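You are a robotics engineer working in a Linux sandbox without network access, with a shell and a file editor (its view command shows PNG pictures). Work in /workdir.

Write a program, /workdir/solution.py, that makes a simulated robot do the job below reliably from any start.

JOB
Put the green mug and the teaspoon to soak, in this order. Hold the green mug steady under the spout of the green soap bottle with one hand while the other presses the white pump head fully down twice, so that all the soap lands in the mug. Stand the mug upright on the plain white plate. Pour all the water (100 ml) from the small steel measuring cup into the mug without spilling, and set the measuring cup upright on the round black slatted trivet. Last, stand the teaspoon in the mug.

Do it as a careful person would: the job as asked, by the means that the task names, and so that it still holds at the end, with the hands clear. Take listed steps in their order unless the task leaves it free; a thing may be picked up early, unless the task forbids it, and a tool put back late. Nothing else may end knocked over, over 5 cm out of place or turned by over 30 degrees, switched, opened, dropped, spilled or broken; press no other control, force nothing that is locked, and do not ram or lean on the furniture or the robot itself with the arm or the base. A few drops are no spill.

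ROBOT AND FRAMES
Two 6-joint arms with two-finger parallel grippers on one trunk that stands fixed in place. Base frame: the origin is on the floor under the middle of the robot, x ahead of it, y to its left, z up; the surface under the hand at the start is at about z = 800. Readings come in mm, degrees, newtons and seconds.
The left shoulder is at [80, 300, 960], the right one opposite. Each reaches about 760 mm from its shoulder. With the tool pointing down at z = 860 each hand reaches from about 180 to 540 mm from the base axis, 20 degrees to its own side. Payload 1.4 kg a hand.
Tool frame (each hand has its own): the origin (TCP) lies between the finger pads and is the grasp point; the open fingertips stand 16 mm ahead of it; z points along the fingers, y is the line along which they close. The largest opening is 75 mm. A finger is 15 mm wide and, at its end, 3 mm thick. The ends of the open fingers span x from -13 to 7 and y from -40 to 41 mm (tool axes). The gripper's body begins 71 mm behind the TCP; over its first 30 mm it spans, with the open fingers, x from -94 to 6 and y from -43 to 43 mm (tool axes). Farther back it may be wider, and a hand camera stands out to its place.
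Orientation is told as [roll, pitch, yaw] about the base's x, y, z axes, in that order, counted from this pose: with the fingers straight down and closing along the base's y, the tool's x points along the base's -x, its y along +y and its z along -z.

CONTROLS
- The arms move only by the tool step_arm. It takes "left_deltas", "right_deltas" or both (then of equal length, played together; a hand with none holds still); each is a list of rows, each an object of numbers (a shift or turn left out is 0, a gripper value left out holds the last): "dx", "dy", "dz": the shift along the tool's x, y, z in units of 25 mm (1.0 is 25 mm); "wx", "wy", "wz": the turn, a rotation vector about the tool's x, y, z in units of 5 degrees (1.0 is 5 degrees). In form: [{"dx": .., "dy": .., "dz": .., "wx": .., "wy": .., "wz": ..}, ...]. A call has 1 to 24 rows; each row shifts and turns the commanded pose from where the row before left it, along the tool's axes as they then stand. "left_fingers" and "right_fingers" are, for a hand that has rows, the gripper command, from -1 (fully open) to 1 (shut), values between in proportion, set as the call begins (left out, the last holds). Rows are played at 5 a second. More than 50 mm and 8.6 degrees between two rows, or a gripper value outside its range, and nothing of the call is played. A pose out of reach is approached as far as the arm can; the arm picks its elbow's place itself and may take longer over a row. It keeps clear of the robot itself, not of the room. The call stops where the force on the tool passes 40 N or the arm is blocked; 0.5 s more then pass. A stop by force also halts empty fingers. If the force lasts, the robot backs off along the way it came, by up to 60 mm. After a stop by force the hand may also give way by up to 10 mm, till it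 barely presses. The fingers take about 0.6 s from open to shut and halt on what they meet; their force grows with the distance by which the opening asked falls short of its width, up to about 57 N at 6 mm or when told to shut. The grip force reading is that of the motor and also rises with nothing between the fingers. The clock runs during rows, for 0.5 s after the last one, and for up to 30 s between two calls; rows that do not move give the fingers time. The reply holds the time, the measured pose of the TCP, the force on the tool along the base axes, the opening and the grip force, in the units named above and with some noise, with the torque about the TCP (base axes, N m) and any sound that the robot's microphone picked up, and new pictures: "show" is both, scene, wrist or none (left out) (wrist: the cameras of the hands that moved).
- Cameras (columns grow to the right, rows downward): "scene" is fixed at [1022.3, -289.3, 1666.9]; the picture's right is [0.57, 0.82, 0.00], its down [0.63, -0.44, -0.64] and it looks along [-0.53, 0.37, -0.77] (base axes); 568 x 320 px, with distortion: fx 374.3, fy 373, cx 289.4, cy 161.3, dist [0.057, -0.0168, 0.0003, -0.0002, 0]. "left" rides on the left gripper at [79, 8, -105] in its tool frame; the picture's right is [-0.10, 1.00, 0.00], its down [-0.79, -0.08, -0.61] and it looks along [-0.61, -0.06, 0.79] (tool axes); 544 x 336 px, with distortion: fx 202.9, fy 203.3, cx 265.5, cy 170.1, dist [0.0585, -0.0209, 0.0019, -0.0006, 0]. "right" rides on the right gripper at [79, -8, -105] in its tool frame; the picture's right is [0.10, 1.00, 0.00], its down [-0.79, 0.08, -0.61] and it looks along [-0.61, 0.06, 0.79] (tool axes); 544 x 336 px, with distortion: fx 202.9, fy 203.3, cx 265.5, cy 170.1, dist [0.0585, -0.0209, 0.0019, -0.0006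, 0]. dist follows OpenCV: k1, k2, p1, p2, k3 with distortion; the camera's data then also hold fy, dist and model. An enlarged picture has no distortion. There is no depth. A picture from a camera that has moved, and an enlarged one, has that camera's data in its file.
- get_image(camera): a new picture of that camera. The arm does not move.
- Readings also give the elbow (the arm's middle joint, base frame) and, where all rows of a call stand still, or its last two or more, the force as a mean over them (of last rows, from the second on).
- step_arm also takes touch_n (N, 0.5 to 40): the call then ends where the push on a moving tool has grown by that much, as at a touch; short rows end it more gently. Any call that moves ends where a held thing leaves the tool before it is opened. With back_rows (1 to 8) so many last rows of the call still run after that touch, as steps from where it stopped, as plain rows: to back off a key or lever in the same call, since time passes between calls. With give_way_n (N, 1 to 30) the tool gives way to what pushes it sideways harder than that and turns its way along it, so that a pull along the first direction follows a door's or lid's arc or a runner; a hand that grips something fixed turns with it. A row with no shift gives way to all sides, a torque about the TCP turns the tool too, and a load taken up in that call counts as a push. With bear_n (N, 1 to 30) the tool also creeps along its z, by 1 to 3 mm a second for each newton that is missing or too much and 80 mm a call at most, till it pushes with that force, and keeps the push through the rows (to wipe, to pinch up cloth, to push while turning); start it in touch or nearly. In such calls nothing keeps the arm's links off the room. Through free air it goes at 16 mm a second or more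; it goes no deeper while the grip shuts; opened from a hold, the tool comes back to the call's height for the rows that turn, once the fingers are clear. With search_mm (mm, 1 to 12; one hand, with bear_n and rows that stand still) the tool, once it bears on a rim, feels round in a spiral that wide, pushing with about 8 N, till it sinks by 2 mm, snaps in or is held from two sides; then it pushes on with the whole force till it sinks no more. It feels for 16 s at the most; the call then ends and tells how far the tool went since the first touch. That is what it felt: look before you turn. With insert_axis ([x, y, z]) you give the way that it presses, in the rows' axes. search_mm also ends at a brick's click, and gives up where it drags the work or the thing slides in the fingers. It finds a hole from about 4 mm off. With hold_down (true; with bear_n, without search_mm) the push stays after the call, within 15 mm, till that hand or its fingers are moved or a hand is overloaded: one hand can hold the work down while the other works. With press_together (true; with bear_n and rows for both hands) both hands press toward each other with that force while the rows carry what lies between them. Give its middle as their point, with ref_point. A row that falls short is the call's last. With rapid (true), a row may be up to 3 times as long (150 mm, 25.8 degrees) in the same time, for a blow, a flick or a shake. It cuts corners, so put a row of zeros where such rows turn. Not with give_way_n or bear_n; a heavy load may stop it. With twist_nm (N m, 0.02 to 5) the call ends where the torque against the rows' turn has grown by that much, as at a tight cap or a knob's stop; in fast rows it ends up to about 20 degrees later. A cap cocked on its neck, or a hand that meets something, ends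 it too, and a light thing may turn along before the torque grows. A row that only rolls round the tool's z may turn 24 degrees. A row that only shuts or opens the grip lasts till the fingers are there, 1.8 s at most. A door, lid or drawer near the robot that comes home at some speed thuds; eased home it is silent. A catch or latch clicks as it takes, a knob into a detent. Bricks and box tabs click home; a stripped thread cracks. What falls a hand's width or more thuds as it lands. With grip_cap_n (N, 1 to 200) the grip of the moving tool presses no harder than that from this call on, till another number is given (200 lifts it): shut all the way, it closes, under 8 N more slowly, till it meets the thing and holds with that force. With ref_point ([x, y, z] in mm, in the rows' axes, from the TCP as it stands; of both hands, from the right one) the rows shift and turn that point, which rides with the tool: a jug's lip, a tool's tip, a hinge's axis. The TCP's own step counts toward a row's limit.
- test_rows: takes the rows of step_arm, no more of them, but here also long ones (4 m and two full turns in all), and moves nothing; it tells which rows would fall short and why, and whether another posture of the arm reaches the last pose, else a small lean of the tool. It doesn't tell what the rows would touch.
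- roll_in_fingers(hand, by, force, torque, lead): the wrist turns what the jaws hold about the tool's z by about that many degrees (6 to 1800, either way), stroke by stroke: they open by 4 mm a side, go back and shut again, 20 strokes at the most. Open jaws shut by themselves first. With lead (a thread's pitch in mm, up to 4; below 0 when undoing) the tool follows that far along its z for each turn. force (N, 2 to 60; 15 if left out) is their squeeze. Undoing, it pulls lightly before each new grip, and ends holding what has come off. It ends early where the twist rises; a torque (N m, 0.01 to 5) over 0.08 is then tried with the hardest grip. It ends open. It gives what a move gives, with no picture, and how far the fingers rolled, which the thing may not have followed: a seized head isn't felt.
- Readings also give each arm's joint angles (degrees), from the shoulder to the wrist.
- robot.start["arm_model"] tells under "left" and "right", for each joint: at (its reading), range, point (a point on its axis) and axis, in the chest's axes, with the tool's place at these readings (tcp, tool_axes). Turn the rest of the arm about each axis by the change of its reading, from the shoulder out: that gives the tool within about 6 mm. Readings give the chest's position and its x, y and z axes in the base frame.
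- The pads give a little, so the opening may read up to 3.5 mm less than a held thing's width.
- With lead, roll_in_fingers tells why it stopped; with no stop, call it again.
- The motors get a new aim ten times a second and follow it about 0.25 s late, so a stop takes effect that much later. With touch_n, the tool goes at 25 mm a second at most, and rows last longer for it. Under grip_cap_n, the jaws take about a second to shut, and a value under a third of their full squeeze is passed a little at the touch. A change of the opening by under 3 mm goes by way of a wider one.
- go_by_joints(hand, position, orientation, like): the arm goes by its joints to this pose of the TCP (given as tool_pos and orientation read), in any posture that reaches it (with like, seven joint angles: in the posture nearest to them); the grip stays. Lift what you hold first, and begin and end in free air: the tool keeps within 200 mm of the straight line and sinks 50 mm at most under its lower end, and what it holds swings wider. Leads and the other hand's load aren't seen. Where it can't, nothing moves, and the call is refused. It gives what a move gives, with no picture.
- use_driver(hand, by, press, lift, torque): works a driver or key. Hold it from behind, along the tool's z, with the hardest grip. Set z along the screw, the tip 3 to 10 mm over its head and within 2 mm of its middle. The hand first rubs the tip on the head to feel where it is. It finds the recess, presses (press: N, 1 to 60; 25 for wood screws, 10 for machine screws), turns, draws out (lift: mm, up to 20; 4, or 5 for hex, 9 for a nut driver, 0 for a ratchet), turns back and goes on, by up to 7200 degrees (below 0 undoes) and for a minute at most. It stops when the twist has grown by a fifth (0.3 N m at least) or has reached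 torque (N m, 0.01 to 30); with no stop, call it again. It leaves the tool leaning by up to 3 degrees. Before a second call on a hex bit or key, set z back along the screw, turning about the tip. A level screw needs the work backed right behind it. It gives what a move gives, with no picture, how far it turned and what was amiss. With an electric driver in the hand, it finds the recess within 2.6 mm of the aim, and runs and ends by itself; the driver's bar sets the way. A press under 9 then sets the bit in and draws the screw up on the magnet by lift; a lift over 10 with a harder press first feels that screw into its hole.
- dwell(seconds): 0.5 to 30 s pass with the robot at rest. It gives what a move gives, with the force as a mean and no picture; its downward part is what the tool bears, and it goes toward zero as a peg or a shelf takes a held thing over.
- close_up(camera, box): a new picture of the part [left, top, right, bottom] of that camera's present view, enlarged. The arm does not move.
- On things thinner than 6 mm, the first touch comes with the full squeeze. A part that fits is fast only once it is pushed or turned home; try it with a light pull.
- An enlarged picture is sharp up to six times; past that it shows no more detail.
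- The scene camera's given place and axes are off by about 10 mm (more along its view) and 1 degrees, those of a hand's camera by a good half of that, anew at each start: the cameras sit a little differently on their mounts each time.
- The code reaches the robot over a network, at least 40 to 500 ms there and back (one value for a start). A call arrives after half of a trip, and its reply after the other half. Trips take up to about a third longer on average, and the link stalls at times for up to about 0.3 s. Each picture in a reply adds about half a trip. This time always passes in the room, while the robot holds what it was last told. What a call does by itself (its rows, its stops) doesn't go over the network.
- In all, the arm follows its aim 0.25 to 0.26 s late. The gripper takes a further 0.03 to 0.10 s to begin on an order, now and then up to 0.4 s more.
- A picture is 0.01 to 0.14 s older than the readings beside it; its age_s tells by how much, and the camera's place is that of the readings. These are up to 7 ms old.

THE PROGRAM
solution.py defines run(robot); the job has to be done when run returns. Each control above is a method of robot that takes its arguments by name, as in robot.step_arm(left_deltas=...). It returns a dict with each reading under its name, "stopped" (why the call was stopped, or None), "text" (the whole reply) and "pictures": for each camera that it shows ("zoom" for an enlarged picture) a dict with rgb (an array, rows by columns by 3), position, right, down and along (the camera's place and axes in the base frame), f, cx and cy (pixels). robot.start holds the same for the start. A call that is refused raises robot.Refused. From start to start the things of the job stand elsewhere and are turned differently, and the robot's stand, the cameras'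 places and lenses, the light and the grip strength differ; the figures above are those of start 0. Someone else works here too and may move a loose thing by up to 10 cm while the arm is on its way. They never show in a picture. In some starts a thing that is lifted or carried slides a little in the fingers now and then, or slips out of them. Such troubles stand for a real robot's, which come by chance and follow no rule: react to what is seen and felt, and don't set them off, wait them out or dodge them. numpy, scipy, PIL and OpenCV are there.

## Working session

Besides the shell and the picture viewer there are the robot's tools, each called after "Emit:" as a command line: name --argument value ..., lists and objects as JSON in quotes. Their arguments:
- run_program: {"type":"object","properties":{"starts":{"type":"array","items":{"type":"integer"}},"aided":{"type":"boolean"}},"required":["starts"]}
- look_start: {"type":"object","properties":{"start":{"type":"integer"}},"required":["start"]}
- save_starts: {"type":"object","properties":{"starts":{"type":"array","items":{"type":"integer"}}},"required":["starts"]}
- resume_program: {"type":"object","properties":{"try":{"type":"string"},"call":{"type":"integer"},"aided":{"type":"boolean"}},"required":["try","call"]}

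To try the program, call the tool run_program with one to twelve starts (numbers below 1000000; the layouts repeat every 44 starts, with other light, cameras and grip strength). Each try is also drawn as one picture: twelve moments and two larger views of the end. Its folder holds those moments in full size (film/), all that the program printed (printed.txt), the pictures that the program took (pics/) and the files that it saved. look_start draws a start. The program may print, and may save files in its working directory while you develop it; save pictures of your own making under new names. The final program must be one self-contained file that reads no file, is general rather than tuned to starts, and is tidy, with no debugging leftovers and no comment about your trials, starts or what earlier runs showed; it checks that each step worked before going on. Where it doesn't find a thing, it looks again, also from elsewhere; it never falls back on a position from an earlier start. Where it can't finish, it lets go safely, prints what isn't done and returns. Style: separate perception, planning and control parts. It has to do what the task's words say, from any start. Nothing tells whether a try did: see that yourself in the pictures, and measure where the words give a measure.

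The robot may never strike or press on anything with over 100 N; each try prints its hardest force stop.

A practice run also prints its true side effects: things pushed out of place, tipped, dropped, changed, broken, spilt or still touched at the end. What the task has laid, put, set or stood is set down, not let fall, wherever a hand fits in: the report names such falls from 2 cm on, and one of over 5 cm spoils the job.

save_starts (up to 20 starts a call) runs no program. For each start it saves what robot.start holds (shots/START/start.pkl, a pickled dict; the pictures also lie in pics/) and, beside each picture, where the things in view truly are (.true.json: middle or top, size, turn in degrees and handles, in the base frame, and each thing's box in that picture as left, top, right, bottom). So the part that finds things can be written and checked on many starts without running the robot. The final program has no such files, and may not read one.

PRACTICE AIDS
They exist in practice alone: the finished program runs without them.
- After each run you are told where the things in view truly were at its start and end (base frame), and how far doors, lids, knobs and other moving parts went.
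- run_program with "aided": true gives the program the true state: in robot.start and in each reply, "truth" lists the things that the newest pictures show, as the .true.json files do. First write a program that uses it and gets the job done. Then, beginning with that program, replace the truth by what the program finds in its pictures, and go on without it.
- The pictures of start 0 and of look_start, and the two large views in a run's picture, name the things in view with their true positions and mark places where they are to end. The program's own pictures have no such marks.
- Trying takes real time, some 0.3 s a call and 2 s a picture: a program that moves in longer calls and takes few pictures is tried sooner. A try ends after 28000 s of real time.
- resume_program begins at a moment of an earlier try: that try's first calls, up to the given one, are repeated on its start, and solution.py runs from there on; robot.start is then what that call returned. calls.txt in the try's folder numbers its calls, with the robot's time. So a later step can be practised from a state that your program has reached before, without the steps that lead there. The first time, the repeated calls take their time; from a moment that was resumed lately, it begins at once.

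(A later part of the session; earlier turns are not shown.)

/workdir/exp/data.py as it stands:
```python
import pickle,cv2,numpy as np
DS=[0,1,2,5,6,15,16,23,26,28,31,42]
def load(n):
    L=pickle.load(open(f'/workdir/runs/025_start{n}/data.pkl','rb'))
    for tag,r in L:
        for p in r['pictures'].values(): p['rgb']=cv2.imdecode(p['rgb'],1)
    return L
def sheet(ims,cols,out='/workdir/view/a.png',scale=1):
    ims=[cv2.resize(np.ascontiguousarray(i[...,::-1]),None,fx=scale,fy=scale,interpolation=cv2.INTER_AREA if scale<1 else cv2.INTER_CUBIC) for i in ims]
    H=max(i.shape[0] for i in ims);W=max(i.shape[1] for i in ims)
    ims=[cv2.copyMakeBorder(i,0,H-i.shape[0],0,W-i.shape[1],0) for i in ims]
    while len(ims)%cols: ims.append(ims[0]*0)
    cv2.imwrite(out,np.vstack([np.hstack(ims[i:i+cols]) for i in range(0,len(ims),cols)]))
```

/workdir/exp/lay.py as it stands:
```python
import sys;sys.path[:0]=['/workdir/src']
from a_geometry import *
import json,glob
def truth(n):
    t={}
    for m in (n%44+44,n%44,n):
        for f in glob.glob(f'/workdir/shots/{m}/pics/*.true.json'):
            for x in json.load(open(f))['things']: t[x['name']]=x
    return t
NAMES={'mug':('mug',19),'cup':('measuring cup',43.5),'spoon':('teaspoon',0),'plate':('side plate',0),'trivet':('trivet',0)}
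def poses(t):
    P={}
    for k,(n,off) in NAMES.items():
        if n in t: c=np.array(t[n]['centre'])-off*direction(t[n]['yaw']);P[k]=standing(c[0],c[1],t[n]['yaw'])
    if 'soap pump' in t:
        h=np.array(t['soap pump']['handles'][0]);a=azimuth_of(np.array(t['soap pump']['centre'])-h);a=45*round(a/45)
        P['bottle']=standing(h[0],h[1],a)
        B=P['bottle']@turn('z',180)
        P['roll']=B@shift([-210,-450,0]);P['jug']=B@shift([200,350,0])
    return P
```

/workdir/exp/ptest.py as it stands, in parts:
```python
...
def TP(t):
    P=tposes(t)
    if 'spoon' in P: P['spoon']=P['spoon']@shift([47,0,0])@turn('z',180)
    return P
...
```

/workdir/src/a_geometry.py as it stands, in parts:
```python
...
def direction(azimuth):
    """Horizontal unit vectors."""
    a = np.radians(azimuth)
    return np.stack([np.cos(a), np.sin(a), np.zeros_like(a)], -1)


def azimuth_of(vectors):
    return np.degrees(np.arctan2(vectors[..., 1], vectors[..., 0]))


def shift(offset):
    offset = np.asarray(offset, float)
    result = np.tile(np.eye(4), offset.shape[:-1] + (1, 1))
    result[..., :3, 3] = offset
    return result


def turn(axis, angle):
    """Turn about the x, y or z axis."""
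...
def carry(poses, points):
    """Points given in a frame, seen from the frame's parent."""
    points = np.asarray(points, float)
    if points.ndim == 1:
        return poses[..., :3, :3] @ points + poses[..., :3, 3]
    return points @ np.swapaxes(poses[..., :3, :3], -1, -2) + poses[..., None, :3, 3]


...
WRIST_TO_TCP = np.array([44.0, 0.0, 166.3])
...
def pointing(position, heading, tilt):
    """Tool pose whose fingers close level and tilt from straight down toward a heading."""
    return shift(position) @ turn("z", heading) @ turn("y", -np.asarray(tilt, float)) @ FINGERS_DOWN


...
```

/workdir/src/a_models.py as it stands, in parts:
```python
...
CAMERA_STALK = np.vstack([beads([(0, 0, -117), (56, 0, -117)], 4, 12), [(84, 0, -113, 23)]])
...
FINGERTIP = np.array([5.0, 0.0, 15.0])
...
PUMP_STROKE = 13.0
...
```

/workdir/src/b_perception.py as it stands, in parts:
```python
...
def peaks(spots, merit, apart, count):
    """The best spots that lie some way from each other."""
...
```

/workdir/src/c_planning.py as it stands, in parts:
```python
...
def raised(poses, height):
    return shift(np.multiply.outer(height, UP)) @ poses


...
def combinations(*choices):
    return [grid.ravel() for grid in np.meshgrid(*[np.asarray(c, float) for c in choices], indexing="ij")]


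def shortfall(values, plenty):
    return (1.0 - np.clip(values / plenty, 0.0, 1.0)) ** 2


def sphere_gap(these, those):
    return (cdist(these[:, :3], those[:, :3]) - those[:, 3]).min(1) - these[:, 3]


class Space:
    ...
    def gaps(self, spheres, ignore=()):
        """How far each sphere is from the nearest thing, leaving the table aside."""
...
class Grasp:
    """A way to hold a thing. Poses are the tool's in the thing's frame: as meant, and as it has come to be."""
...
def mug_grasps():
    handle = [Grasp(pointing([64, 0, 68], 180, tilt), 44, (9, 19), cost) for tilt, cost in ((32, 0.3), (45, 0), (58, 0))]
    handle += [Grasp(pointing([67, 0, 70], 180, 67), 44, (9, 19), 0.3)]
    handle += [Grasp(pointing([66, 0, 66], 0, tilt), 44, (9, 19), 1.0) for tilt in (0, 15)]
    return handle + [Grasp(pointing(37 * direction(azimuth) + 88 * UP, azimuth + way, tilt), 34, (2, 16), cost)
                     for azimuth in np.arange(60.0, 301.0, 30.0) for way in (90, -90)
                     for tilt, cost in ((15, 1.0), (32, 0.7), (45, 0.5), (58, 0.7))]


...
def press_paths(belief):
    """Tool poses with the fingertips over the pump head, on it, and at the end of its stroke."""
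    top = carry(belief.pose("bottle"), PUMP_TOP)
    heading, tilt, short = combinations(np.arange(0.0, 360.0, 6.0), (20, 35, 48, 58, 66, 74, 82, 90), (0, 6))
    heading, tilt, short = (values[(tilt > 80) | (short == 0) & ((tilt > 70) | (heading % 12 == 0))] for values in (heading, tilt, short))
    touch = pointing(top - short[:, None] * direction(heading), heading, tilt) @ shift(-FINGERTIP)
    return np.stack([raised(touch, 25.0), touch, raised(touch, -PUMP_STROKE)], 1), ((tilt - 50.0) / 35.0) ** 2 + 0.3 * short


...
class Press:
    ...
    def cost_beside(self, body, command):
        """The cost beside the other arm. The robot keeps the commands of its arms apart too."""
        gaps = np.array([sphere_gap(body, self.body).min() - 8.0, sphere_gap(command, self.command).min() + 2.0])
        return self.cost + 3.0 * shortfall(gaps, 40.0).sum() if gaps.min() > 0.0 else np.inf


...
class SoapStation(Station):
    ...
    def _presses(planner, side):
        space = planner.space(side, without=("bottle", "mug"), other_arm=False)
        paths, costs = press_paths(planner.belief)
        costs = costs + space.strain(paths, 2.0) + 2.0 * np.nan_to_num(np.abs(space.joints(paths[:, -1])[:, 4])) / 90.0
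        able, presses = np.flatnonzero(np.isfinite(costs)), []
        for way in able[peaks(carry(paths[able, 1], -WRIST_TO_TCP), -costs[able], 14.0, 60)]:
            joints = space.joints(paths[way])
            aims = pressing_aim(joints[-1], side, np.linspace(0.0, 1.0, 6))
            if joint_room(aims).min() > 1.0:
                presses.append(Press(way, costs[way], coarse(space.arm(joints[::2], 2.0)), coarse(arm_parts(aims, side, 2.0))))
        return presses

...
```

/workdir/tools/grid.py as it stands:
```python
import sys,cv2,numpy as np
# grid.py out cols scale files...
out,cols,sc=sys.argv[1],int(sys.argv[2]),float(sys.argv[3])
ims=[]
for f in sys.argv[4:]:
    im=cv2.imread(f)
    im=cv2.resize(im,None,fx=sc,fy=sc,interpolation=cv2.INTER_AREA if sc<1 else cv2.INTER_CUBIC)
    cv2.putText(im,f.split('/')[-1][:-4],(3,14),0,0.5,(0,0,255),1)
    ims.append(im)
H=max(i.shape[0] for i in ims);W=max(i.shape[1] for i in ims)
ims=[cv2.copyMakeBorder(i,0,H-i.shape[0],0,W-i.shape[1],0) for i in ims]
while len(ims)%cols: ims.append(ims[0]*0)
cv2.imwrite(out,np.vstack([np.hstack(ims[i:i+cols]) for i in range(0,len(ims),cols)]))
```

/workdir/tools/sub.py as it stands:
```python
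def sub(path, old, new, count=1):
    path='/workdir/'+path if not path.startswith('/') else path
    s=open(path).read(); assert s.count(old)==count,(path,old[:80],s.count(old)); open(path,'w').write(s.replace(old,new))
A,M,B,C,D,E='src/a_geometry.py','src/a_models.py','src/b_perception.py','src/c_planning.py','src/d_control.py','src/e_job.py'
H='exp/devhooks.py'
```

```bash
cd /workdir && cat exp/t53.py; echo -----; cat exp/plantest.py
```

```text
from plantest import *
import c_planning as C
names=['f1','f2','palm','motor','cam','w','el','fore','up','mug']
def pp(belief):
    top = carry(belief.pose("bottle"), PUMP_TOP)
    heading, tilt, roll = combinations(np.arange(0.0, 360.0, 6.0), (58, 66, 74, 82, 90), (0,20,-20))
    touch = pointing(top, heading, tilt) @ turn('z',roll) @ shift(-FINGERTIP)
    pp.par=np.c_[heading,tilt,roll]
    return np.stack([raised(touch, 25.0), touch, raised(touch, -PUMP_STROKE)], 1), ((tilt - 50.0) / 35.0) ** 2 + np.abs(roll)/90
C.press_paths=pp
def closest(A,Bp): return min((round(float(sphere_gap(a.reshape(-1,4),b.reshape(-1,4)).min()),1),names[i],names[j]) for i,a in enumerate(A) for j,b in enumerate(Bp))
GR=[GRASPS['mug'][3]]+[Grasp(pointing([a, 0, z], 180, t), 44, (9, 19), 0.3) for a,z,t in ((69,66,67),(70,62,76),(70,68,76),(70,62,85))]
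for n,off in ((35,0),(35,-4),(4,-5)):
    B,tb,T=world(n,off)
    for s in SIDES: B.joints[s]=PARK[s].copy()
    P=Planner(B,tb);S=SoapStation(P);sp=P._spaces('mug')['left'];sr=P.space('right');print(n,off,len(S.presses['right']),len(S.presses['left']))
    aside, height, yaw = combinations((0, 8, -8, 15, -15), (24, 13), np.arange(0.0, 360.0, 12.0))
    for gi,g in enumerate(GR):
        res=[];c=Station.rate(S,sp,g)
        for way in np.flatnonzero(np.isfinite(c)):
            j=sp.joints(S.paths[way,-1]@g.hold);body,cmd=holder_beads(sp,j,g)
            for p in S.presses['right']:
                res.append((min(sphere_gap(body,p.body).min()-8,sphere_gap(cmd,p.command).min()+2),way,p.way))
        if not res: print(' g',gi,'none');continue
        m,way,pw=max(res);j=sp.joints(S.paths[way,-1]@g.hold);jr=sr.joints(pp(B)[0][pw])
        print(' g',gi,np.isfinite(c).sum(),round(m,1),(aside[way],height[way],yaw[way]),pp.par[pw],'body',closest(sp.arm(j,19)+[move_beads(sp.tool(j),load_beads('mug',g.hold))],sr.arm(jr,2)),'cmd',closest(arm_parts(j,'left',19),arm_parts(pressing_aim(jr[-1],'right',np.linspace(0,1,6)),'right',2)),j.round(),jr[-1].round())
-----
from ptest import *
from c_planning import *
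import pickle
def world(n,off=0):
    st=pickle.load(open(f'/workdir/shots/{n}/start.pkl','rb'));B=Belief(st);T=TP(truth(n));tb=Table()
    for k in T: B.place(k,T[k],np.ones(6))
    loc=carry(inverse(T['bottle']@turn('z',180)),np.c_[tb.GRID.reshape(-1,2),np.full(tb.inside.size,800)]).reshape(tb.inside.shape+(3,))
    hull=(loc[...,0]>-330)&(loc[...,1]<400);cl=(loc[...,0]>85)&(loc[...,1]<-30)|(loc[...,1]<-640)&hull
    tb.inside=hull&tb.IN_REACH;tb._clutter=tb._distance(cl);tb._room=tb._distance(cl|~hull)
    for s in SIDES: B.state[B.block[s,'offset']][3]=off;B.state[B.block[s,'base']][0]=off*4
    return B,tb,T
PARK={s:backward(pointing([230,430*SIGN[s],1130],35*SIGN[s],45),s) for s in SIDES}
def sim(n,off=0,routes=True):
    B,tb,T=world(n,off);P=Planner(B,tb);out=[];t0=time.time()
    for s in SIDES:
        w=way_up(P.space(s),B.joints[s],20,1090);out.append('X' if w is None else str(len(w)));B.joints[s]=PARK[s].copy()
    def go(s,tool,op,name=None,hold=None):
        sp=P.space(s);q=sp.joints(tool)
        r=Router(sp,op,name,hold).route(B.joints[s],q) if routes else [0]
        if r is not None: B.joints[s]=q
        return r
    steps={'mug':[lambda:SoapStation(P),lambda:seat_station(B,'mug','plate')],'cup':[lambda:PourStation(B),lambda:seat_station(B,'cup','trivet')],'spoon':[lambda:spoon_station(B)]}
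    for name,mk in steps.items():
        out.append('| '+name);mk=list(mk);it=0
        while mk and it<12:
            it+=1;sts=[f() for f in mk]
            if name not in B.holder:
                o=P.picks(name,sts)
                if not o: out.append('NOPICK!!');break
                s,g,tool=o[0];r=go(s,raised(tool,HOVER),g.opening);w=untwist(inverse(B.pose(name))@tool@inverse(g.meant));out.append('%s%d%s(%.1f)/%s'%(s[0].upper(),GRASPS[name].index(g),'<%d,%d>'%(abs(w[3]),abs(w[5])) if name=='spoon' else '',P.totals[0],len(r) if r else '!!'))
                B.joints[s]=P.space(s).joints(raised(tool,HOVER));B.define(name,lambda x:np.tile(inverse(g.hold),(len(x),1,1)),np.ones(6),s);continue
            st,c=P.next_station(name,sts,s,g)
            if not np.isfinite(c.min()): out.append('NOWAY!!');B.forget(name);break
            i=c.argmin();r=go(s,st.paths[i,0]@st.hold(g),g.widths[1],name,g.hold);out.append('%s(%.1f)/%s'%('do' if st is sts[0] else 'lay',c.min(),len(r) if r else '!!'))
            B.joints[s]=P.space(s).joints(st.paths[i,0]@g.hold)
            if st is sts[0]: mk.pop(0)
            if st.lets_go:
                B.place(name,st.paths[i,-1],np.ones(6))
                if name!='spoon' and not go(s,P.space(s).tool(PARK[s]),20): out.append('park!!')
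                B.joints[s]=PARK[s].copy()
    print(n,*out,'%.0fs'%(time.time()-t0),flush=True)
if __name__=='__main__':
    for n in map(int,sys.argv[2:]): sim(n,float(sys.argv[1]))
```

```bash
cd /workdir && cat src/d_control.py; cat src/a_models.py
```

```text
from c_planning import *  # dev-only

# ======================================================================================
# CONTROL: moving the soft arms
# ======================================================================================

ROW_SHIFT, ROW_TURN, ROW_JOINT = 42.0, 7.0, 7.0
MAX_ROWS, EASE_ROWS = 24, 3
FULL_OPENING = 75.0


class Arm:
    """One arm. Paths are joint angles as the motors read them.

    The command leads each joint by its friction and is raised by the sag under the load.
    """

    def __init__(self, robot, side):
        self.robot, self.side, self.listener = robot, side, None
        self.load_point, self.load = np.zeros(3), 0.0
        self._read(robot.start)
        self._forget_command()

    def _read(self, reply):
        self.reply = reply
        self.joints = read_joints(reply, self.side)
        self.opening = reply[self.side + "_gripper_width"]

    def _forget_command(self):
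        self.aim, self.goal = self.joints.copy(), self.joints.copy()
        self.lead, self.bias = np.zeros(6), np.zeros(6)

    def _sag(self, joints, load):
        return joint_sag(joints, self.side, self.load_point, load)

    def rows(self, aims):
        """Rows of step_arm that take the command through these joint angles."""
        poses = forward(np.vstack([self.aim, aims]), self.side)
        steps = untwist(inverse(poses[:-1]) @ poses[1:]) / np.repeat([25.0, 5.0], 3)
        return [dict(zip(("dx", "dy", "dz", "wx", "wy", "wz"), map(float, step))) for step in steps]

    def _play(self, aims, **options):
        reply = self.robot.step_arm(**{self.side + "_deltas": self.rows(aims)}, **options)
        self._read(reply)
        self.listener(reply)
        self.aim = aims[-1]
        if reply["stopped"]:
            self._forget_command()
            raise Trouble(f"the {self.side} arm was stopped: {reply['stopped']}")

    def follow(self, path, speed=1.0, load=None):
        """Go along a path; with load, the weight that is borne changes to it on the way."""
        path = np.vstack([self.goal, path])
        loads = np.linspace(self.load, self.load if load is None else load, len(path))
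        leads = [self.lead]
        for step in np.diff(path, axis=0):
            leads.append(np.clip(leads[-1] + 2.0 * step, -DEADBAND, DEADBAND))
        aims = np.vstack([self.aim, (path + self.bias + leads - self._sag(path, loads))[1:]])
        aims = np.clip(aims, JOINT_LOW - [0, 1, 1.5, 0.7, 0.7, 0.7], JOINT_HIGH + 0.7)
        poses = forward(aims, self.side)
        steps = untwist(inverse(poses[:-1]) @ poses[1:])
        cost = np.max([length(steps[:, :3]) / ROW_SHIFT, length(steps[:, 3:]) / ROW_TURN,
                       np.abs(np.diff(aims, axis=0)).max(1) / ROW_JOINT], axis=0) / speed
        progress = np.r_[0.0, np.cumsum(cost + 1e-6)]
        self.goal, self.lead, self.load = path[-1], leads[-1], loads[-1]
        calls = int(np.ceil(progress[-1] / (MAX_ROWS - EASE_ROWS - 1)))
        for call in range(calls):
            share = progress[-1] / calls
            count = int(np.ceil(share)) + (EASE_ROWS if share > 0.4 else 1)
            pace = np.minimum(np.minimum(np.arange(count), np.arange(count)[::-1]) + 1.0, EASE_ROWS + 1)
            at = share * (call + np.cumsum(pace) / pace.sum())
            self._play(np.stack([np.interp(at, progress, column) for column in aims.T], -1))

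    def miss(self):
        """How far the tool reads from where it should be."""
        return length(forward(self.joints, self.side)[:3, 3] - forward(self.goal, self.side)[:3, 3])

    def settle(self, within=2.0, tries=3):
        """Nudge the command until the joints read what they should."""
        for _ in range(tries):
            error = self.goal - self.joints
            if self.miss() < within and np.abs(error).max() < within / 2.0:
                return
            way = np.sign(error) * (np.abs(error) > 0.3 * DEADBAND)
            slack = np.where(way == 0, 0.0, way * DEADBAND - self.lead)
            self.bias += np.where(np.abs(slack) < 0.5 * DEADBAND, 0.9 * error * np.abs(way),
                                  way * np.maximum(np.abs(error) - np.abs(slack), 0.0))
            self.lead = self.lead + slack
            self.follow(self.goal[None], 0.5)

    def fingers(self, opening, force=200.0):
        """Open to a width; at zero, shut with at most that force."""
        command = float(np.clip(1.0 - 2.0 * opening / FULL_OPENING, -1.0, 1.0))
        self._play(np.tile(self.aim, (6, 1)), grip_cap_n=force, **{self.side + "_fingers": command})

    def _pressing(self, bottom):
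        return np.linspace(self.aim, pressing_aim(bottom, self.side) + self.bias + self.lead, 9)

    def can_stroke(self, bottom):
        """Whether the robot would play the whole command of a stroke."""
        return "fall short" not in self.robot.test_rows(**{self.side + "_deltas": self.rows(self._pressing(bottom)[1:])})["text"]

    def stroke(self, bottom):
        """Press down toward these joint angles with the pump's force and let up again, in one call."""
        down = self._pressing(bottom)
        self._play(np.vstack([down[1:], np.tile(down[-1], (6, 1)), down[-2::-1]]))

    def softness(self):
        """How far the load's point sinks for each newton."""
        places = carry(forward(np.array([self.goal, self.goal + self._sag(self.goal, 1.0)]), self.side), self.load_point)
        return places[0, 2] - places[1, 2]

    def weight(self):
        """The load as the lag of the wrist's joints tells it."""
        unit = self._sag(self.joints, 1.0)
        lag = self.joints - self.aim + self.lead
        return float(unit @ lag / (unit @ unit))


class Mover:
    """Moves both arms among the things. Poses are where the tools truly are."""

    WATCH_DISTANCE = 90.0

    def __init__(self, arms, planner):
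        self.arms, self.planner, self.belief = arms, planner, planner.belief
        self.floor = TABLE_Z
        for arm in arms.values():
            arm.listener = self.belief.read

    def held(self, side):
        return next((name for name, holder in self.belief.holder.items() if holder == side), None)

    def space(self, side):
        return self.planner.space(side, hollow=("mug",), floor=self.floor)

    def go(self, side, joints, watch=None):
        """Take an arm to a posture along a free route, if there is one; call watch shortly before it arrives."""
        arm, name = self.arms[side], self.held(side)
        if np.abs(joints - arm.goal).max() < 0.5:
            return True
        hold, speed = (None, 0.9) if name is None else (inverse(self.belief.local(name)), 0.6)
        legs = joint_room(joints) > 0.0 and Router(self.space(side), arm.opening, name, hold).route(arm.goal, joints)
        for leg in legs or ():
            near = length(forward(leg, side)[:, :3, 3] - forward(joints, side)[:3, 3]) < self.WATCH_DISTANCE
            if watch is not None and near[-1] and not near[0]:
                arm.follow(leg[:near.argmax()], speed)
                watch()
                leg = leg[near.argmax():]
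            arm.follow(leg, speed)
        return bool(legs)

    def go_to(self, side, tool, watch=None):
        return self.go(side, self.space(side).joints(tool), watch)

    def sweep(self, side, tools, speed=0.4, load=None):
        """Take the tool through these poses."""
        path = self.space(side).joints(tools)
        if joint_room(path).min() < -1.0:
            raise Trouble(f"the {side} arm does not reach")
        self.arms[side].follow(path, speed, load)

    def goal(self, side):
        return self.space(side).tool(self.arms[side].goal)

    def glide(self, side, tool, speed=0.4, load=None):
        self.sweep(side, between(self.goal(side), tool, 8), speed, load)

    def aim(self, side, tool, speed=0.4):
        """Go straight to a pose and correct what the soft joints leave."""
        self.glide(side, tool, speed)
        self.arms[side].settle()
        if self.arms[side].miss() > 9.0:
            raise Trouble(f"something holds the {side} hand up")

    def rise(self, side, height):
        """Lift an empty hand out from among the things."""
        arm = self.arms[side]
        if self.belief.tool(side)[2, 3] < height - 15.0:
            for leg in way_up(self.planner.space(side, hollow=("mug",)), arm.goal, arm.opening, height) or ():
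                arm.follow(leg, 0.5)

    def headroom(self, side, tool):
        """How far to lift a thing that has been taken at this pose: something may stand out over it."""
        name, heights = self.held(side), np.array([22.0, 35.0, HOVER])
        load = load_beads(name, inverse(self.belief.local(name)))
        costs = self.space(side).strain(raised(tool, heights)[:, None], self.arms[side].opening, load, tuple(PROFILES))
        return heights[np.argmin(costs - 0.03 * heights)]

    def back_off(self, side):
        """Draw open fingers back from what they have let go of, as far as there is room, and lift them."""
        space, start = self.planner.space(side, hollow=("mug",)), self.goal(side)
        aways = start @ shift(np.outer([-35.0, -22.0, -10.0, 0.0], UP))
        costs = space.strain(np.stack([aways, raised(aways, 30.0), raised(aways, 60.0)], 1), self.arms[side].opening)
        away = aways[np.argmin(costs + [0.0, 0.5, 1.0, 1.5])] if np.isfinite(costs).any() else start
        self.glide(side, away, 0.2, load=0.0)
        self.glide(side, raised(away, 60.0))

    def park(self, side):
        if not self.go(side, PARK[side]):
            self.rise(side, CLEAR_HEIGHT)
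            if not self.go(side, PARK[side]):
                raise Trouble(f"the {side} arm finds no way back")
from a_geometry import *  # dev-only

# ---- Solids: upright drums (radius, bottom, top) and beads (x, y, z, radius). ----


def spaced(points, count):
    """Evenly spaced points on a line through the given ones."""
    points = np.asarray(points, float)
    way = np.r_[0.0, np.cumsum(length(np.diff(points, axis=0)))]
    return np.stack([np.interp(np.linspace(0.0, way[-1], count), way, column) for column in points.T], -1)


def beads(points, count, radius):
    return np.c_[spaced(points, count), np.full(count, float(radius))]


def arc(radius, height, first=-180.0, last=180.0):
    return radius * direction(np.linspace(first, last, 73)) + height * UP


def move_beads(poses, spheres):
    centres = carry(poses, spheres[..., :3])
    return np.concatenate([centres, np.broadcast_to(spheres[..., 3:], centres.shape[:-1] + (1,))], -1)


def finger_beads(opening, sign):
    ridges = (beads([(4, 2, 14), (4, 2, -64)], 6, 2), beads([(-5, 2, 14), (-58, 4, -42), (-92, 4, -54)], 8, 2),
              beads([(3, 5, -12), (3, 22, -54), (3, 22, -64)], 5, 3), beads([(-28, 8, -12), (-57, 16, -43), (-91, 21, -60)], 4, 3))
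    return (np.vstack(ridges) + [0, opening / 2.0, 0, 0]) * [1, sign, 1, 1]


PALM = np.vstack([beads([(-6, y, -78), (-82, y, -78)], 4, 14) for y in (-31, 0, 31)])
MOTOR = beads([(-44, 0, -108), (-44, 0, -166)], 3, 34)
CAMERA_STALK = np.vstack([beads([(0, 0, -117), (56, 0, -117)], 4, 12), [(84, 0, -113, 23)]])
LIMBS = ((4, beads([(0, 0, 20), (0, 0, 74)], 2, 42)), (2, beads([(0, 0, 0), (60, 0, 60)], 2, 46)),
         (2, beads([(95, 0, 60), (215, 0, 60)], 4, 36)), (1, beads([(0, 0, 60), (0, 0, 225)], 4, 42)))
FINGERTIP = np.array([5.0, 0.0, 15.0])
BEAM_MIDDLE, BEAM_HALF = np.array([40.0, 0.0, 755.0]), np.array([120.0, 435.0, 100.0])
MAST = (-35.0, 0.0, 30.0, 850.0, 2000.0)


def hand_parts(opening):
    """The convex parts of a hand, in its tool frame."""
    return [finger_beads(opening, 1), finger_beads(opening, -1), PALM, MOTOR, CAMERA_STALK]


def arm_parts(joints, side, opening):
    """The convex parts of a hand and its arm."""
    frames = link_poses(joints, side)
    return ([move_beads(frames[-1], part) for part in hand_parts(opening)]
            + [move_beads(frames[link], part) for link, part in LIMBS])


@dataclass
class Solid:
    drums: tuple = ()
    beads: np.ndarray = field(default_factory=lambda: np.zeros((0, 4)))

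    def parts(self):
        """The convex parts, each as beads."""
        drums = [np.vstack([beads(arc(radius, height), 13, 0)[1:] for height in (bottom, (bottom + top) / 2, top)])
                 for radius, bottom, top in self.drums]
        return drums + ([self.beads] if len(self.beads) else [])

    def filled(self):
        """All the beads, with big ones that fill the drums."""
        cores = [(0.0, 0.0, height, size) for radius, bottom, top in self.drums
                 for size in [min(radius, (top - bottom) / 2.0)] for height in (bottom + size, top - size)]
        return np.vstack(self.parts() + cores)


# Each thing's frame: origin under its axis (the spoon's: under its bowl), x toward its handle or spout.
MUG_RADIUS, MUG_HEIGHT, MUG_FLOOR = 39.0, 95.0, 6.0
CUP_RADIUS, CUP_HEIGHT = 39.0, 52.0
MUG_HANDLE = np.array([(42, 0, 80), (54, 0, 82), (65, 0, 76), (71, 0, 65), (71, 0, 52), (65, 0, 37), (54, 0, 25), (42, 0, 18)])
SPOON_HANDLE = np.array([(22, 0, 10), (37, 0, 13), (52, 0, 12), (72, 0, 7.2), (95, 0, 3.2), (116, 0, 2.8)])
SPOON_TIP = np.array([-23.0, 0.0, 8.0])
PUMP_TOP, NOZZLE = np.array([0.0, 0.0, 176.0]), np.array([71.0, 0.0, 153.0])
PUMP_STROKE = 13.0
CARRIED = ("mug", "cup", "spoon")
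# The upper faces of the supports: radii, and the heights at them.
PROFILES = {"plate": ((0.0, 62.0, 100.0), (6.5, 6.5, 19.0)), "trivet": ((0.0, 90.0), (18.0, 18.0))}

SOLIDS = {
    "mug": Solid(((MUG_RADIUS, 0, MUG_HEIGHT),), beads(MUG_HANDLE, 8, 8)),
    "cup": Solid(((CUP_RADIUS, 0, CUP_HEIGHT),), beads([(48, 0, 49), (117, 0, 49)], 6, 10)),
    "spoon": Solid((), np.vstack([beads(SPOON_HANDLE, 8, 4), beads([(-10, 0, 6), (10, 0, 6)], 2, 13)])),
    "bottle": Solid(((40, 0, 108), (17, 108, 176)), beads([(20, 0, 168), (71, 0, 168), (71, 0, 157)], 8, 4)),
    "plate": Solid(((100, 0, 20),)),
    "trivet": Solid(((90, 0, 18),)),
    "roll": Solid(((56, 0, 230),)),
    "jug": Solid(((62, 0, 145),)),
}
```

```bash
cd /workdir && timeout 500 python3 exp/t53.py 2>&1 || (cd exp && PYTHONPATH=../src timeout 500 python3 t53.py)
```

```text
35 0 28 0
 g 0 28 -2.0 (np.float64(-15.0), np.float64(13.0), np.float64(264.0)) [24. 74. 20.] body (3.4, 'f2', 'cam') cmd (-4.0, 'f2', 'palm') [-29.  66.  49.  -0. -20.  -9.] [ 13.  63.  41.   2.  10. -17.]
 g 1 29 7.6 (np.float64(-15.0), np.float64(13.0), np.float64(252.0)) [24. 74. 20.] body (16.4, 'mug', 'cam') cmd (5.0, 'f2', 'palm') [-25.  78.  25.  15. -34. -17.] [ 13.  63.  41.   2.  10. -17.]
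 g 2 24 5.8 (np.float64(0.0), np.float64(24.0), np.float64(252.0)) [30. 82. 20.] body (11.9, 'mug', 'cam') cmd (5.2, 'f2', 'palm') [-25.  76.  35.  -3. -37. -11.] [ 11.  61.  52. -15.  18. -17.]
 g 3 47 7.5 (np.float64(8.0), np.float64(13.0), np.float64(252.0)) [30. 82. 20.] body (19.4, 'mug', 'cam') cmd (0.2, 'f2', 'f1') [-25.  83.  23.   2. -37. -11.] [ 11.  61.  52. -15.  18. -17.]
 g 4 none
35 -4 17 0
 g 0 13 -1.0 (np.float64(-8.0), np.float64(24.0), np.float64(264.0)) [30. 82. 20.] body (5.9, 'mug', 'cam') cmd (-3.0, 'f2', 'palm') [-28.  77.  24.  18. -21.  -9.] [ 11.  68.  39.  -5.  19. -17.]
 g 1 14 0.1 (np.float64(-8.0), np.float64(24.0), np.float64(264.0)) [30. 82. 20.] body (5.9, 'mug', 'cam') cmd (0.2, 'f2', 'palm') [-28.  75.  29.  15. -21.  -9.] [ 11.  68.  39.  -5.  19. -17.]
 g 2 20 5.1 (np.float64(-8.0), np.float64(24.0), np.float64(252.0)) [24. 82. 20.] body (13.4, 'f2', 'cam') cmd (3.1, 'f2', 'palm') [-24.  82.  23.   7. -38. -11.] [ 13.  65.  45.  -8.  11. -18.]
 g 3 39 5.5 (np.float64(-8.0), np.float64(13.0), np.float64(252.0)) [24. 82. 20.] body (13.3, 'f2', 'cam') cmd (5.3, 'f2', 'palm') [-24.  82.  23.   6. -38. -11.] [ 13.  65.  45.  -8.  11. -18.]
 g 4 none
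4 -5 4 0
 g 0 17 -4.1 (np.float64(-15.0), np.float64(13.0), np.float64(252.0)) [24. 90. 20.] body (1.0, 'mug', 'cam') cmd (7.4, 'f2', 'palm') [-18.  74.  31.  21. -40. -21.] [ 19.  74.  36. -14.   5. -20.]
 g 1 18 -1.4 (np.float64(-8.0), np.float64(13.0), np.float64(252.0)) [24. 90. 20.] body (3.7, 'f2', 'cam') cmd (5.2, 'f2', 'palm') [-18.  78.  24.  24. -40. -21.] [ 19.  74.  36. -14.   5. -20.]
 g 2 14 0.9 (np.float64(15.0), np.float64(24.0), np.float64(252.0)) [24. 90. 20.] body (5.8, 'f2', 'cam') cmd (-1.9, 'f2', 'palm') [-18.  82.  23.  10. -43. -13.] [ 19.  74.  36. -14.   5. -20.]
 g 3 27 1.2 (np.float64(15.0), np.float64(13.0), np.float64(252.0)) [24. 90. 20.] body (4.3, 'f2', 'cam') cmd (-4.4, 'f2', 'palm') [-18.  82.  24.   9. -43. -13.] [ 19.  74.  36. -14.   5. -20.]
 g 4 none
```

```bash
cd /workdir && ls shots/35 shots/35/pics; python3 tools/grid.py view/hard.png 2 1.4 shots/35/pics/*scene.png shots/4/pics/*scene.png shots/27/pics/*scene.png shots/42/pics/*scene.png; cd exp; PYTHONPATH=../src python3 - <<E
from ptest import *
for n in (35,4,27,42,2,28,5):
    T=TP(truth(n))
    print(n,{k:(T[k][:2,3].round().tolist(),round(float(azimuth_of(T[k][:3,0])))) for k in T})
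E
```

```text
shots/35:
pics
start.pkl

shots/35/pics:
000_left.json
000_left.png
000_left.true.json
000_right.json
000_right.png
000_right.true.json
000_scene.json
000_scene.png
000_scene.true.jsonTraceback (most recent call last):
  File "<stdin>", line 1, in <module>
  File "/workdir/exp/ptest.py", line 2, in <module>
    from b_perception import *
  File "/workdir/src/b_perception.py", line 1, in <module>
    from a_models import *  # dev-only
    ^^^^^^^^^^^^^^^^^^^^^^
  File "/workdir/src/a_models.py", line 1, in <module>
    from a_geometry import *  # dev-only
    ^^^^^^^^^^^^^^^^^^^^^^^^
  File "/workdir/src/a_geometry.py", line 10, in <module>
    import cv2
ModuleNotFoundError: No module named 'cv2'
```

View /workdir/view/hard.png

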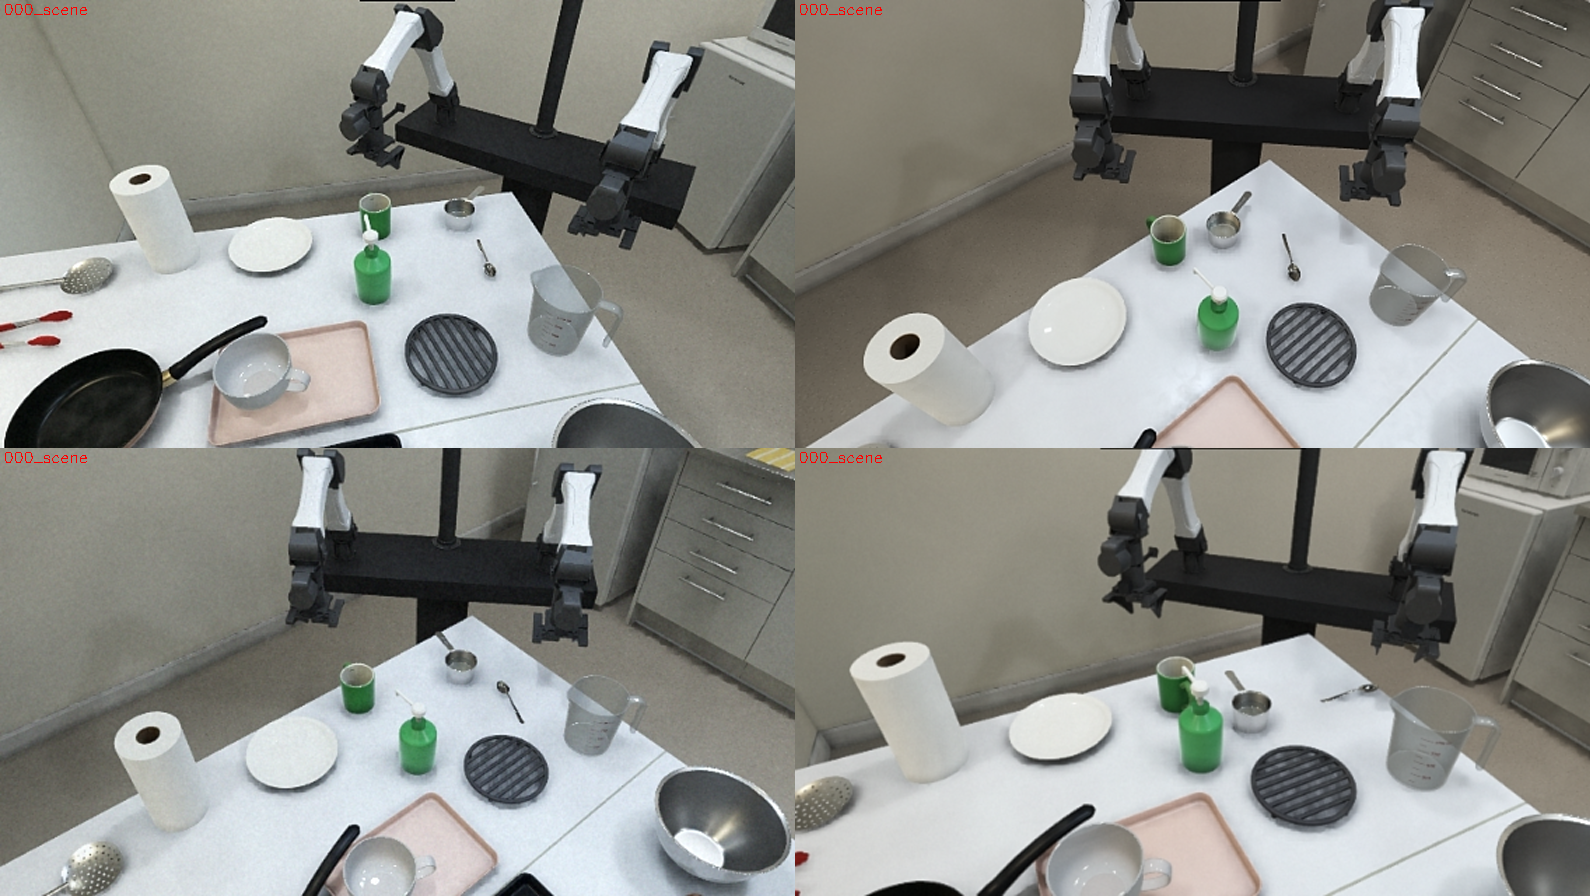

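```bash
cd /workdir && echo $PYTHONPATH; PYTHONPATH=tools:$PYTHONPATH python3 - <<'E'
from sub import *
sub(C,'''    handle += [Grasp(pointing([67, 0, 70], 180, 67), 44, (9, 19), 0.3)]
''','''    handle += [Grasp(pointing([68, 0, 68], 180, 67), 44, (9, 19), 0.3), Grasp(pointing([70, 0, 68], 180, 76), 44, (9, 19), 0.6)]
''')
sub(C,'''    heading, tilt, short = combinations(np.arange(0.0, 360.0, 6.0), (20, 35, 48, 58, 66, 74, 82, 90), (0, 6))
    heading, tilt, short = (values[(tilt > 80) | (short == 0) & ((tilt > 70) | (heading % 12 == 0))] for values in (heading, tilt, short))
    touch = pointing(top - short[:, None] * direction(heading), heading, tilt) @ shift(-FINGERTIP)
    return np.stack([raised(touch, 25.0), touch, raised(touch, -PUMP_STROKE)], 1), ((tilt - 50.0) / 35.0) ** 2 + 0.3 * short
''','''    ways = combinations(np.arange(0.0, 360.0, 6.0), (20, 35, 48, 58, 66, 74, 82, 90), (0, 6), (0, 20, -20))
    heading, tilt, short, roll = ways
    steep = (short == 0) & (roll == 0) & (heading % 12 == 0)
    heading, tilt, short, roll = (values[(tilt > 80) | (tilt > 70) & (short == 0) | steep] for values in ways)
    touch = pointing(top - short[:, None] * direction(heading), heading, tilt) @ turn("z", roll) @ shift(-FINGERTIP)
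    costs = ((tilt - 50.0) / 35.0) ** 2 + 0.3 * short + 0.04 * np.abs(roll)
    return np.stack([raised(touch, 25.0), touch, raised(touch, -PUMP_STROKE)], 1), costs
''')
sub(C,'''        gaps = np.array([sphere_gap(body, self.body).min() - 8.0, sphere_gap(command, self.command).min() + 2.0])
        return self.cost + 3.0 * shortfall(gaps, 40.0).sum() if gaps.min() > 0.0 else np.inf
''','''        gaps = np.array([sphere_gap(body, self.body).min() - 8.0, sphere_gap(command, self.command).min() + 2.0])
        return self.cost + (3.0 * shortfall(gaps, 40.0) + 0.5 * np.maximum(-gaps, 0.0)).sum() if gaps.min() > -5.0 else np.inf
''')
sub(C,'''        for way in able[peaks(carry(paths[able, 1], -WRIST_TO_TCP), -costs[able], 14.0, 60)]:
''','''        marks = carry(paths[able, 1], np.array([-WRIST_TO_TCP, CAMERA_STALK[-1, :3]])).reshape(-1, 6)
        for way in able[peaks(marks, -costs[able], 18.0, 70)]:
''')
E
grep -n "def peaks" -A14 src/*.py; grep -n "WRIST_TO_TCP =" src/*.py; grep -n "def carry" -A10 src/a_geometry.py
```

```text
src/b_perception.py:412:def peaks(spots, merit, apart, count):
src/b_perception.py-413-    """The best spots that lie some way from each other."""
src/b_perception.py-414-    order, chosen = np.argsort(-merit), []
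src/b_perception.py-415-    while len(order) and len(chosen) < count:
src/b_perception.py-416-        chosen.append(order[0])
src/b_perception.py-417-        order = order[length(spots[order] - spots[order[0]]) > apart]
src/b_perception.py-418-    return chosen
src/b_perception.py-419-
src/b_perception.py-420-
src/b_perception.py-421-class Table:
src/b_perception.py-422-    """A map of the table within reach: where it is, where it is bare, and where something unknown lies."""
src/b_perception.py-423-
src/b_perception.py-424-    STEP, CLUTTER_HEIGHT = 5.0, 150.0
src/b_perception.py-425-    CORNER = np.array([100.0, -950.0])
src/b_perception.py-426-    GRID = CORNER + STEP * np.moveaxis(np.mgrid[:170, :380], 0, -1)
src/a_geometry.py:139:WRIST_TO_TCP = np.array([44.0, 0.0, 166.3])
96:def carry(poses, points):
97-    """Points given in a frame, seen from the frame's parent."""
98-    points = np.asarray(points, float)
99-    if points.ndim == 1:
100-        return poses[..., :3, :3] @ points + poses[..., :3, 3]
101-    return points @ np.swapaxes(poses[..., :3, :3], -1, -2) + poses[..., None, :3, 3]
102-
103-
104-def standing(x, y, yaw=0.0, z=TABLE_Z):
105-    """Pose of a thing that stands upright."""
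106-    x, y, yaw, z = np.broadcast_arrays(x, y, yaw, z)
```

```bash
cd /workdir/exp && (python3 plantest.py 0 35 4 27 42 2 28 5 & python3 plantest.py -4 35 4 27 42 2 28 5 > /tmp/p4.txt; wait; echo; cat /tmp/p4.txt; python3 plantest.py -5.5 35 4 27 42 2 28 5 &  python3 plantest.py 4 35 4 27 42 2 28 5 > /tmp/p4.txt; wait; echo; cat /tmp/p4.txt)
```

```text
35 1 1 | mug R1(20.6)/1 lay(20.6)/1 L3(17.6)/2 do(11.3)/3 lay(4.5)/3 R2(0.0)/2 do(0.0)/1 | cup R5(5.5)/1 do(0.8)/2 lay(4.4)/2 L5(1.4)/1 do(1.1)/1 | spoon L6<0,0>(5.2)/1 lay(5.2)/1 R8<0,0>(2.2)/1 do(1.9)/2 12s
4 1 1 | mug R2(4.1)/1 do(4.1)/1 do(0.0)/2 | cup R4(4.0)/1 do(0.8)/2 lay(3.2)/2 L4(0.2)/1 do(0.2)/1 | spoon L6<0,0>(4.7)/1 lay(4.7)/1 R8<0,0>(1.7)/1 do(1.4)/2 4s
27 1 1 | mug R2(4.1)/1 do(4.1)/1 do(0.0)/2 | cup R5(6.2)/1 do(0.8)/2 lay(5.2)/2 L5(2.2)/1 do(1.9)/2 | spoon L2<0,0>(5.0)/1 lay(5.0)/1 R8<0,0>(2.0)/1 do(1.7)/2 5s
42 1 1 | mug R49(9.4)/1 lay(8.9)/2 R2(5.9)/2 do(5.9)/3 do(0.0)/2 | cup R5(4.2)/1 do(0.7)/3 lay(3.2)/2 L4(0.2)/1 do(0.2)/1 | spoon L2<0,0>(5.2)/1 lay(5.2)/1 R8<0,0>(2.2)/1 do(1.9)/2 9s
2 1 1 | mug R45(6.7)/1 lay(6.2)/1 R2(3.2)/1 do(3.2)/2 do(0.0)/2 | cup L3(7.4)/1 lay(7.4)/1 R4(4.4)/1 do(0.8)/2 lay(3.6)/2 L5(0.6)/1 do(0.3)/2 | spoon L2<0,0>(4.9)/1 lay(4.9)/1 R8<0,0>(1.9)/1 do(1.4)/2 10s
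28 1 1 | mug R2(3.2)/1 do(3.2)/2 do(0.0)/2 | cup L9(8.3)/1 lay(7.9)/1 R4(4.9)/1 do(0.8)/2 lay(4.1)/2 L4(1.1)/1 do(1.1)/2 | spoon L6<0,0>(5.2)/1 lay(4.9)/1 R8<0,0>(1.9)/1 do(1.4)/2 6s
5 1 2 | mug R68(9.6)/1 lay(8.9)/1 L2(5.9)/2 do(2.6)/2 lay(3.3)/2 R1(0.0)/2 do(0.0)/2 | cup R4(0.2)/1 do(0.0)/2 do(0.2)/3 | spoon R18<11,9>(5.6)/2 lay(4.5)/1 R8<0,0>(1.5)/1 do(1.2)/2 18s

35 1 1 | mug R1(23.7)/1 lay(23.7)/1 L3(20.7)/2 do(14.2)/3 lay(4.7)/3 R2(0.3)/2 do(0.3)/1 | cup R5(6.6)/1 do(1.1)/2 lay(5.2)/2 L6(2.2)/1 do(0.5)/2 | spoon L6<0,0>(4.8)/1 lay(4.5)/1 R8<0,0>(1.5)/1 do(1.2)/2 11s
4 1 1 | mug R2(7.1)/1 do(7.1)/1 do(0.0)/2 | cup R5(4.5)/1 do(0.7)/2 lay(3.5)/2 L4(0.5)/1 do(0.5)/1 | spoon L6<0,0>(5.2)/1 lay(5.2)/1 R8<0,0>(2.2)/1 do(1.9)/2 7s
27 1 1 | mug R2(7.1)/1 do(7.1)/1 do(0.1)/2 | cup R5(7.6)/1 do(1.5)/2 lay(5.8)/2 L5(2.8)/1 do(2.5)/2 | spoon L2<0,0>(5.6)/1 lay(5.6)/1 R8<0,0>(2.6)/1 do(1.9)/2 7s
42 1 1 | mug R49(12.5)/1 lay(12.0)/2 R2(9.0)/2 do(8.9)/3 do(0.1)/2 | cup R5(5.5)/1 do(1.9)/2 lay(3.3)/2 L4(0.3)/1 do(0.3)/1 | spoon L2<0,0>(5.7)/1 lay(5.7)/1 R8<0,0>(2.7)/1 do(2.0)/2 12s
2 1 1 | mug R46(7.4)/1 lay(6.7)/1 R2(3.7)/1 do(3.6)/2 do(0.0)/2 | cup L3(8.2)/1 lay(8.2)/1 R5(5.2)/1 do(0.9)/2 lay(4.0)/2 L5(1.0)/1 do(0.7)/2 | spoon L2<0,0>(6.3)/1 lay(6.3)/1 R8<3,0>(2.8)/1 do(1.8)/2 7s
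28 1 1 | mug R2(3.6)/1 do(3.6)/2 do(0.0)/2 | cup L9(8.9)/1 lay(8.5)/1 R5(5.5)/1 do(0.8)/2 lay(4.4)/2 L4(1.4)/1 do(1.4)/1 | spoon L6<4,0>(6.3)/1 lay(5.6)/1 R8<0,0>(2.6)/1 do(1.6)/2 4s
5 1 2 | mug R69(10.0)/1 lay(9.5)/1 L2(6.5)/2 do(2.9)/2 lay(3.3)/2 R1(0.0)/2 do(0.0)/2 | cup R4(0.5)/1 do(0.0)/2 do(0.5)/3 | spoon R18<11,9>(6.2)/2 lay(4.4)/1 R8<0,0>(1.4)/1 do(1.1)/2 17s
35 1 1 | mug R1(24.5)/1 lay(24.5)/1 L3(21.5)/2 do(14.8)/3 lay(4.9)/2 R2(0.4)/2 do(0.4)/1 | cup R5(7.6)/1 do(1.8)/2 lay(5.5)/2 L6(2.5)/1 do(0.8)/2 | spoon L6<0,10>(4.9)/1 lay(4.6)/1 R8<0,0>(1.6)/1 do(1.3)/2 11s
4 1 1 | mug R1(26.0)/1 lay(26.0)/2 L3(22.1)/2 do(15.0)/4 lay(5.3)/3 R2(0.0)/2 do(0.0)/2 | cup R5(5.0)/1 do(1.1)/2 lay(3.6)/2 L4(0.6)/1 do(0.6)/1 | spoon L6<0,0>(5.3)/1 lay(5.3)/1 R8<0,0>(2.3)/1 do(1.9)/2 15s
27 1 1 | mug R1(24.2)/1 lay(24.2)/1 L2(21.2)/2 do(18.0)/2 lay(3.2)/2 R2(0.2)/2 do(0.2)/1 | cup R5(8.6)/1 do(2.1)/2 lay(6.1)/2 L5(3.1)/1 do(2.8)/1 | spoon L2<0,0>(5.9)/1 lay(5.8)/1 R8<0,0>(2.8)/1 do(2.0)/2 13s
42 1 1 | mug R49(24.8)/1 lay(24.2)/2 L2(21.2)/1 do(18.0)/2 lay(3.2)/2 R2(0.2)/2 do(0.2)/2 | cup R5(5.2)/1 do(1.4)/3 lay(3.5)/2 L4(0.5)/1 do(0.5)/1 | spoon L2<0,0>(5.1)/1 lay(5.1)/1 R8<0,0>(2.1)/1 do(1.2)/2 13s
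2 1 1 | mug R46(7.6)/1 lay(6.9)/1 R2(3.9)/1 do(3.8)/2 do(0.1)/2 | cup L3(8.7)/1 lay(8.7)/1 R5(5.7)/1 do(1.3)/2 lay(4.2)/2 L5(1.2)/1 do(0.9)/2 | spoon L2<0,0>(7.0)/1 lay(7.0)/1 R8<3,0>(3.2)/1 do(1.9)/2 8s
28 1 1 | mug R2(3.8)/1 do(3.8)/2 do(0.0)/2 | cup L9(9.1)/1 lay(8.7)/1 R5(5.7)/1 do(0.8)/2 lay(4.6)/2 L4(1.6)/1 do(1.6)/1 | spoon L22<12,0>(7.2)/1 lay(6.3)/1 R8<3,0>(3.0)/1 do(1.8)/2 5s
5 1 2 | mug R69(10.1)/1 lay(9.6)/1 L2(6.6)/2 do(3.1)/2 lay(3.3)/2 R1(0.0)/2 do(0.0)/2 | cup R5(0.6)/1 do(0.0)/2 do(0.3)/3 | spoon R18<24,0>(6.2)/2 lay(4.4)/1 R8<0,0>(1.4)/1 do(1.1)/2 19s

35 1 1 | mug R2(8.4)/1 do(8.4)/2 do(0.0)/2 | cup R4(4.9)/1 do(1.0)/2 lay(3.9)/2 L5(0.9)/1 do(0.6)/1 | spoon L6<0,0>(4.7)/1 lay(4.7)/1 R8<0,0>(1.7)/1 do(1.4)/2 10s
4 1 1 | mug R2(3.5)/1 do(3.5)/2 do(0.0)/2 | cup R5(3.7)/1 do(0.4)/2 lay(3.0)/2 L4(0.0)/1 do(0.0)/2 | spoon L6<0,0>(4.4)/1 lay(4.4)/1 R8<0,0>(1.4)/1 do(1.1)/2 5s
27 1 1 | mug R2(3.5)/1 do(3.5)/2 do(0.0)/2 | cup R5(5.5)/1 do(0.7)/2 lay(4.5)/2 L4(1.5)/1 do(1.5)/2 | spoon L2<0,0>(4.6)/1 lay(4.6)/1 R8<0,0>(1.6)/1 do(1.3)/2 6s
42 1 1 | mug R42(6.0)/1 do(3.9)/1 do(1.4)/2 | cup R4(3.4)/1 do(0.4)/4 lay(3.0)/2 L4(0.0)/1 do(0.0)/1 | spoon L1<0,0>(4.3)/1 lay(4.3)/1 R8<0,0>(1.3)/1 do(1.0)/2 6s
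2 1 1 | mug R74(5.4)/1 do(3.6)/2 do(1.0)/2 | cup L3(6.5)/1 lay(6.5)/1 R4(3.5)/1 do(0.2)/2 lay(3.3)/2 L4(0.3)/1 do(0.3)/1 | spoon L1<0,0>(4.3)/1 lay(4.3)/1 R8<0,0>(1.3)/1 do(1.0)/2 7s
28 1 1 | mug R2(3.0)/1 do(3.0)/2 do(0.0)/2 | cup L9(7.6)/1 lay(7.2)/1 R5(4.2)/1 do(0.2)/2 lay(3.7)/2 L4(0.7)/1 do(0.7)/2 | spoon L6<0,0>(4.4)/1 lay(4.4)/1 R8<0,0>(1.4)/1 do(1.1)/2 7s
5 1 2 | mug R1(7.6)/2 do(6.9)/2 do(0.0)/2 | cup R4(0.0)/1 do(0.0)/2 do(0.0)/3 | spoon R18<12,0>(5.3)/2 lay(4.6)/1 R8<0,0>(1.6)/1 do(1.3)/2 32s
```

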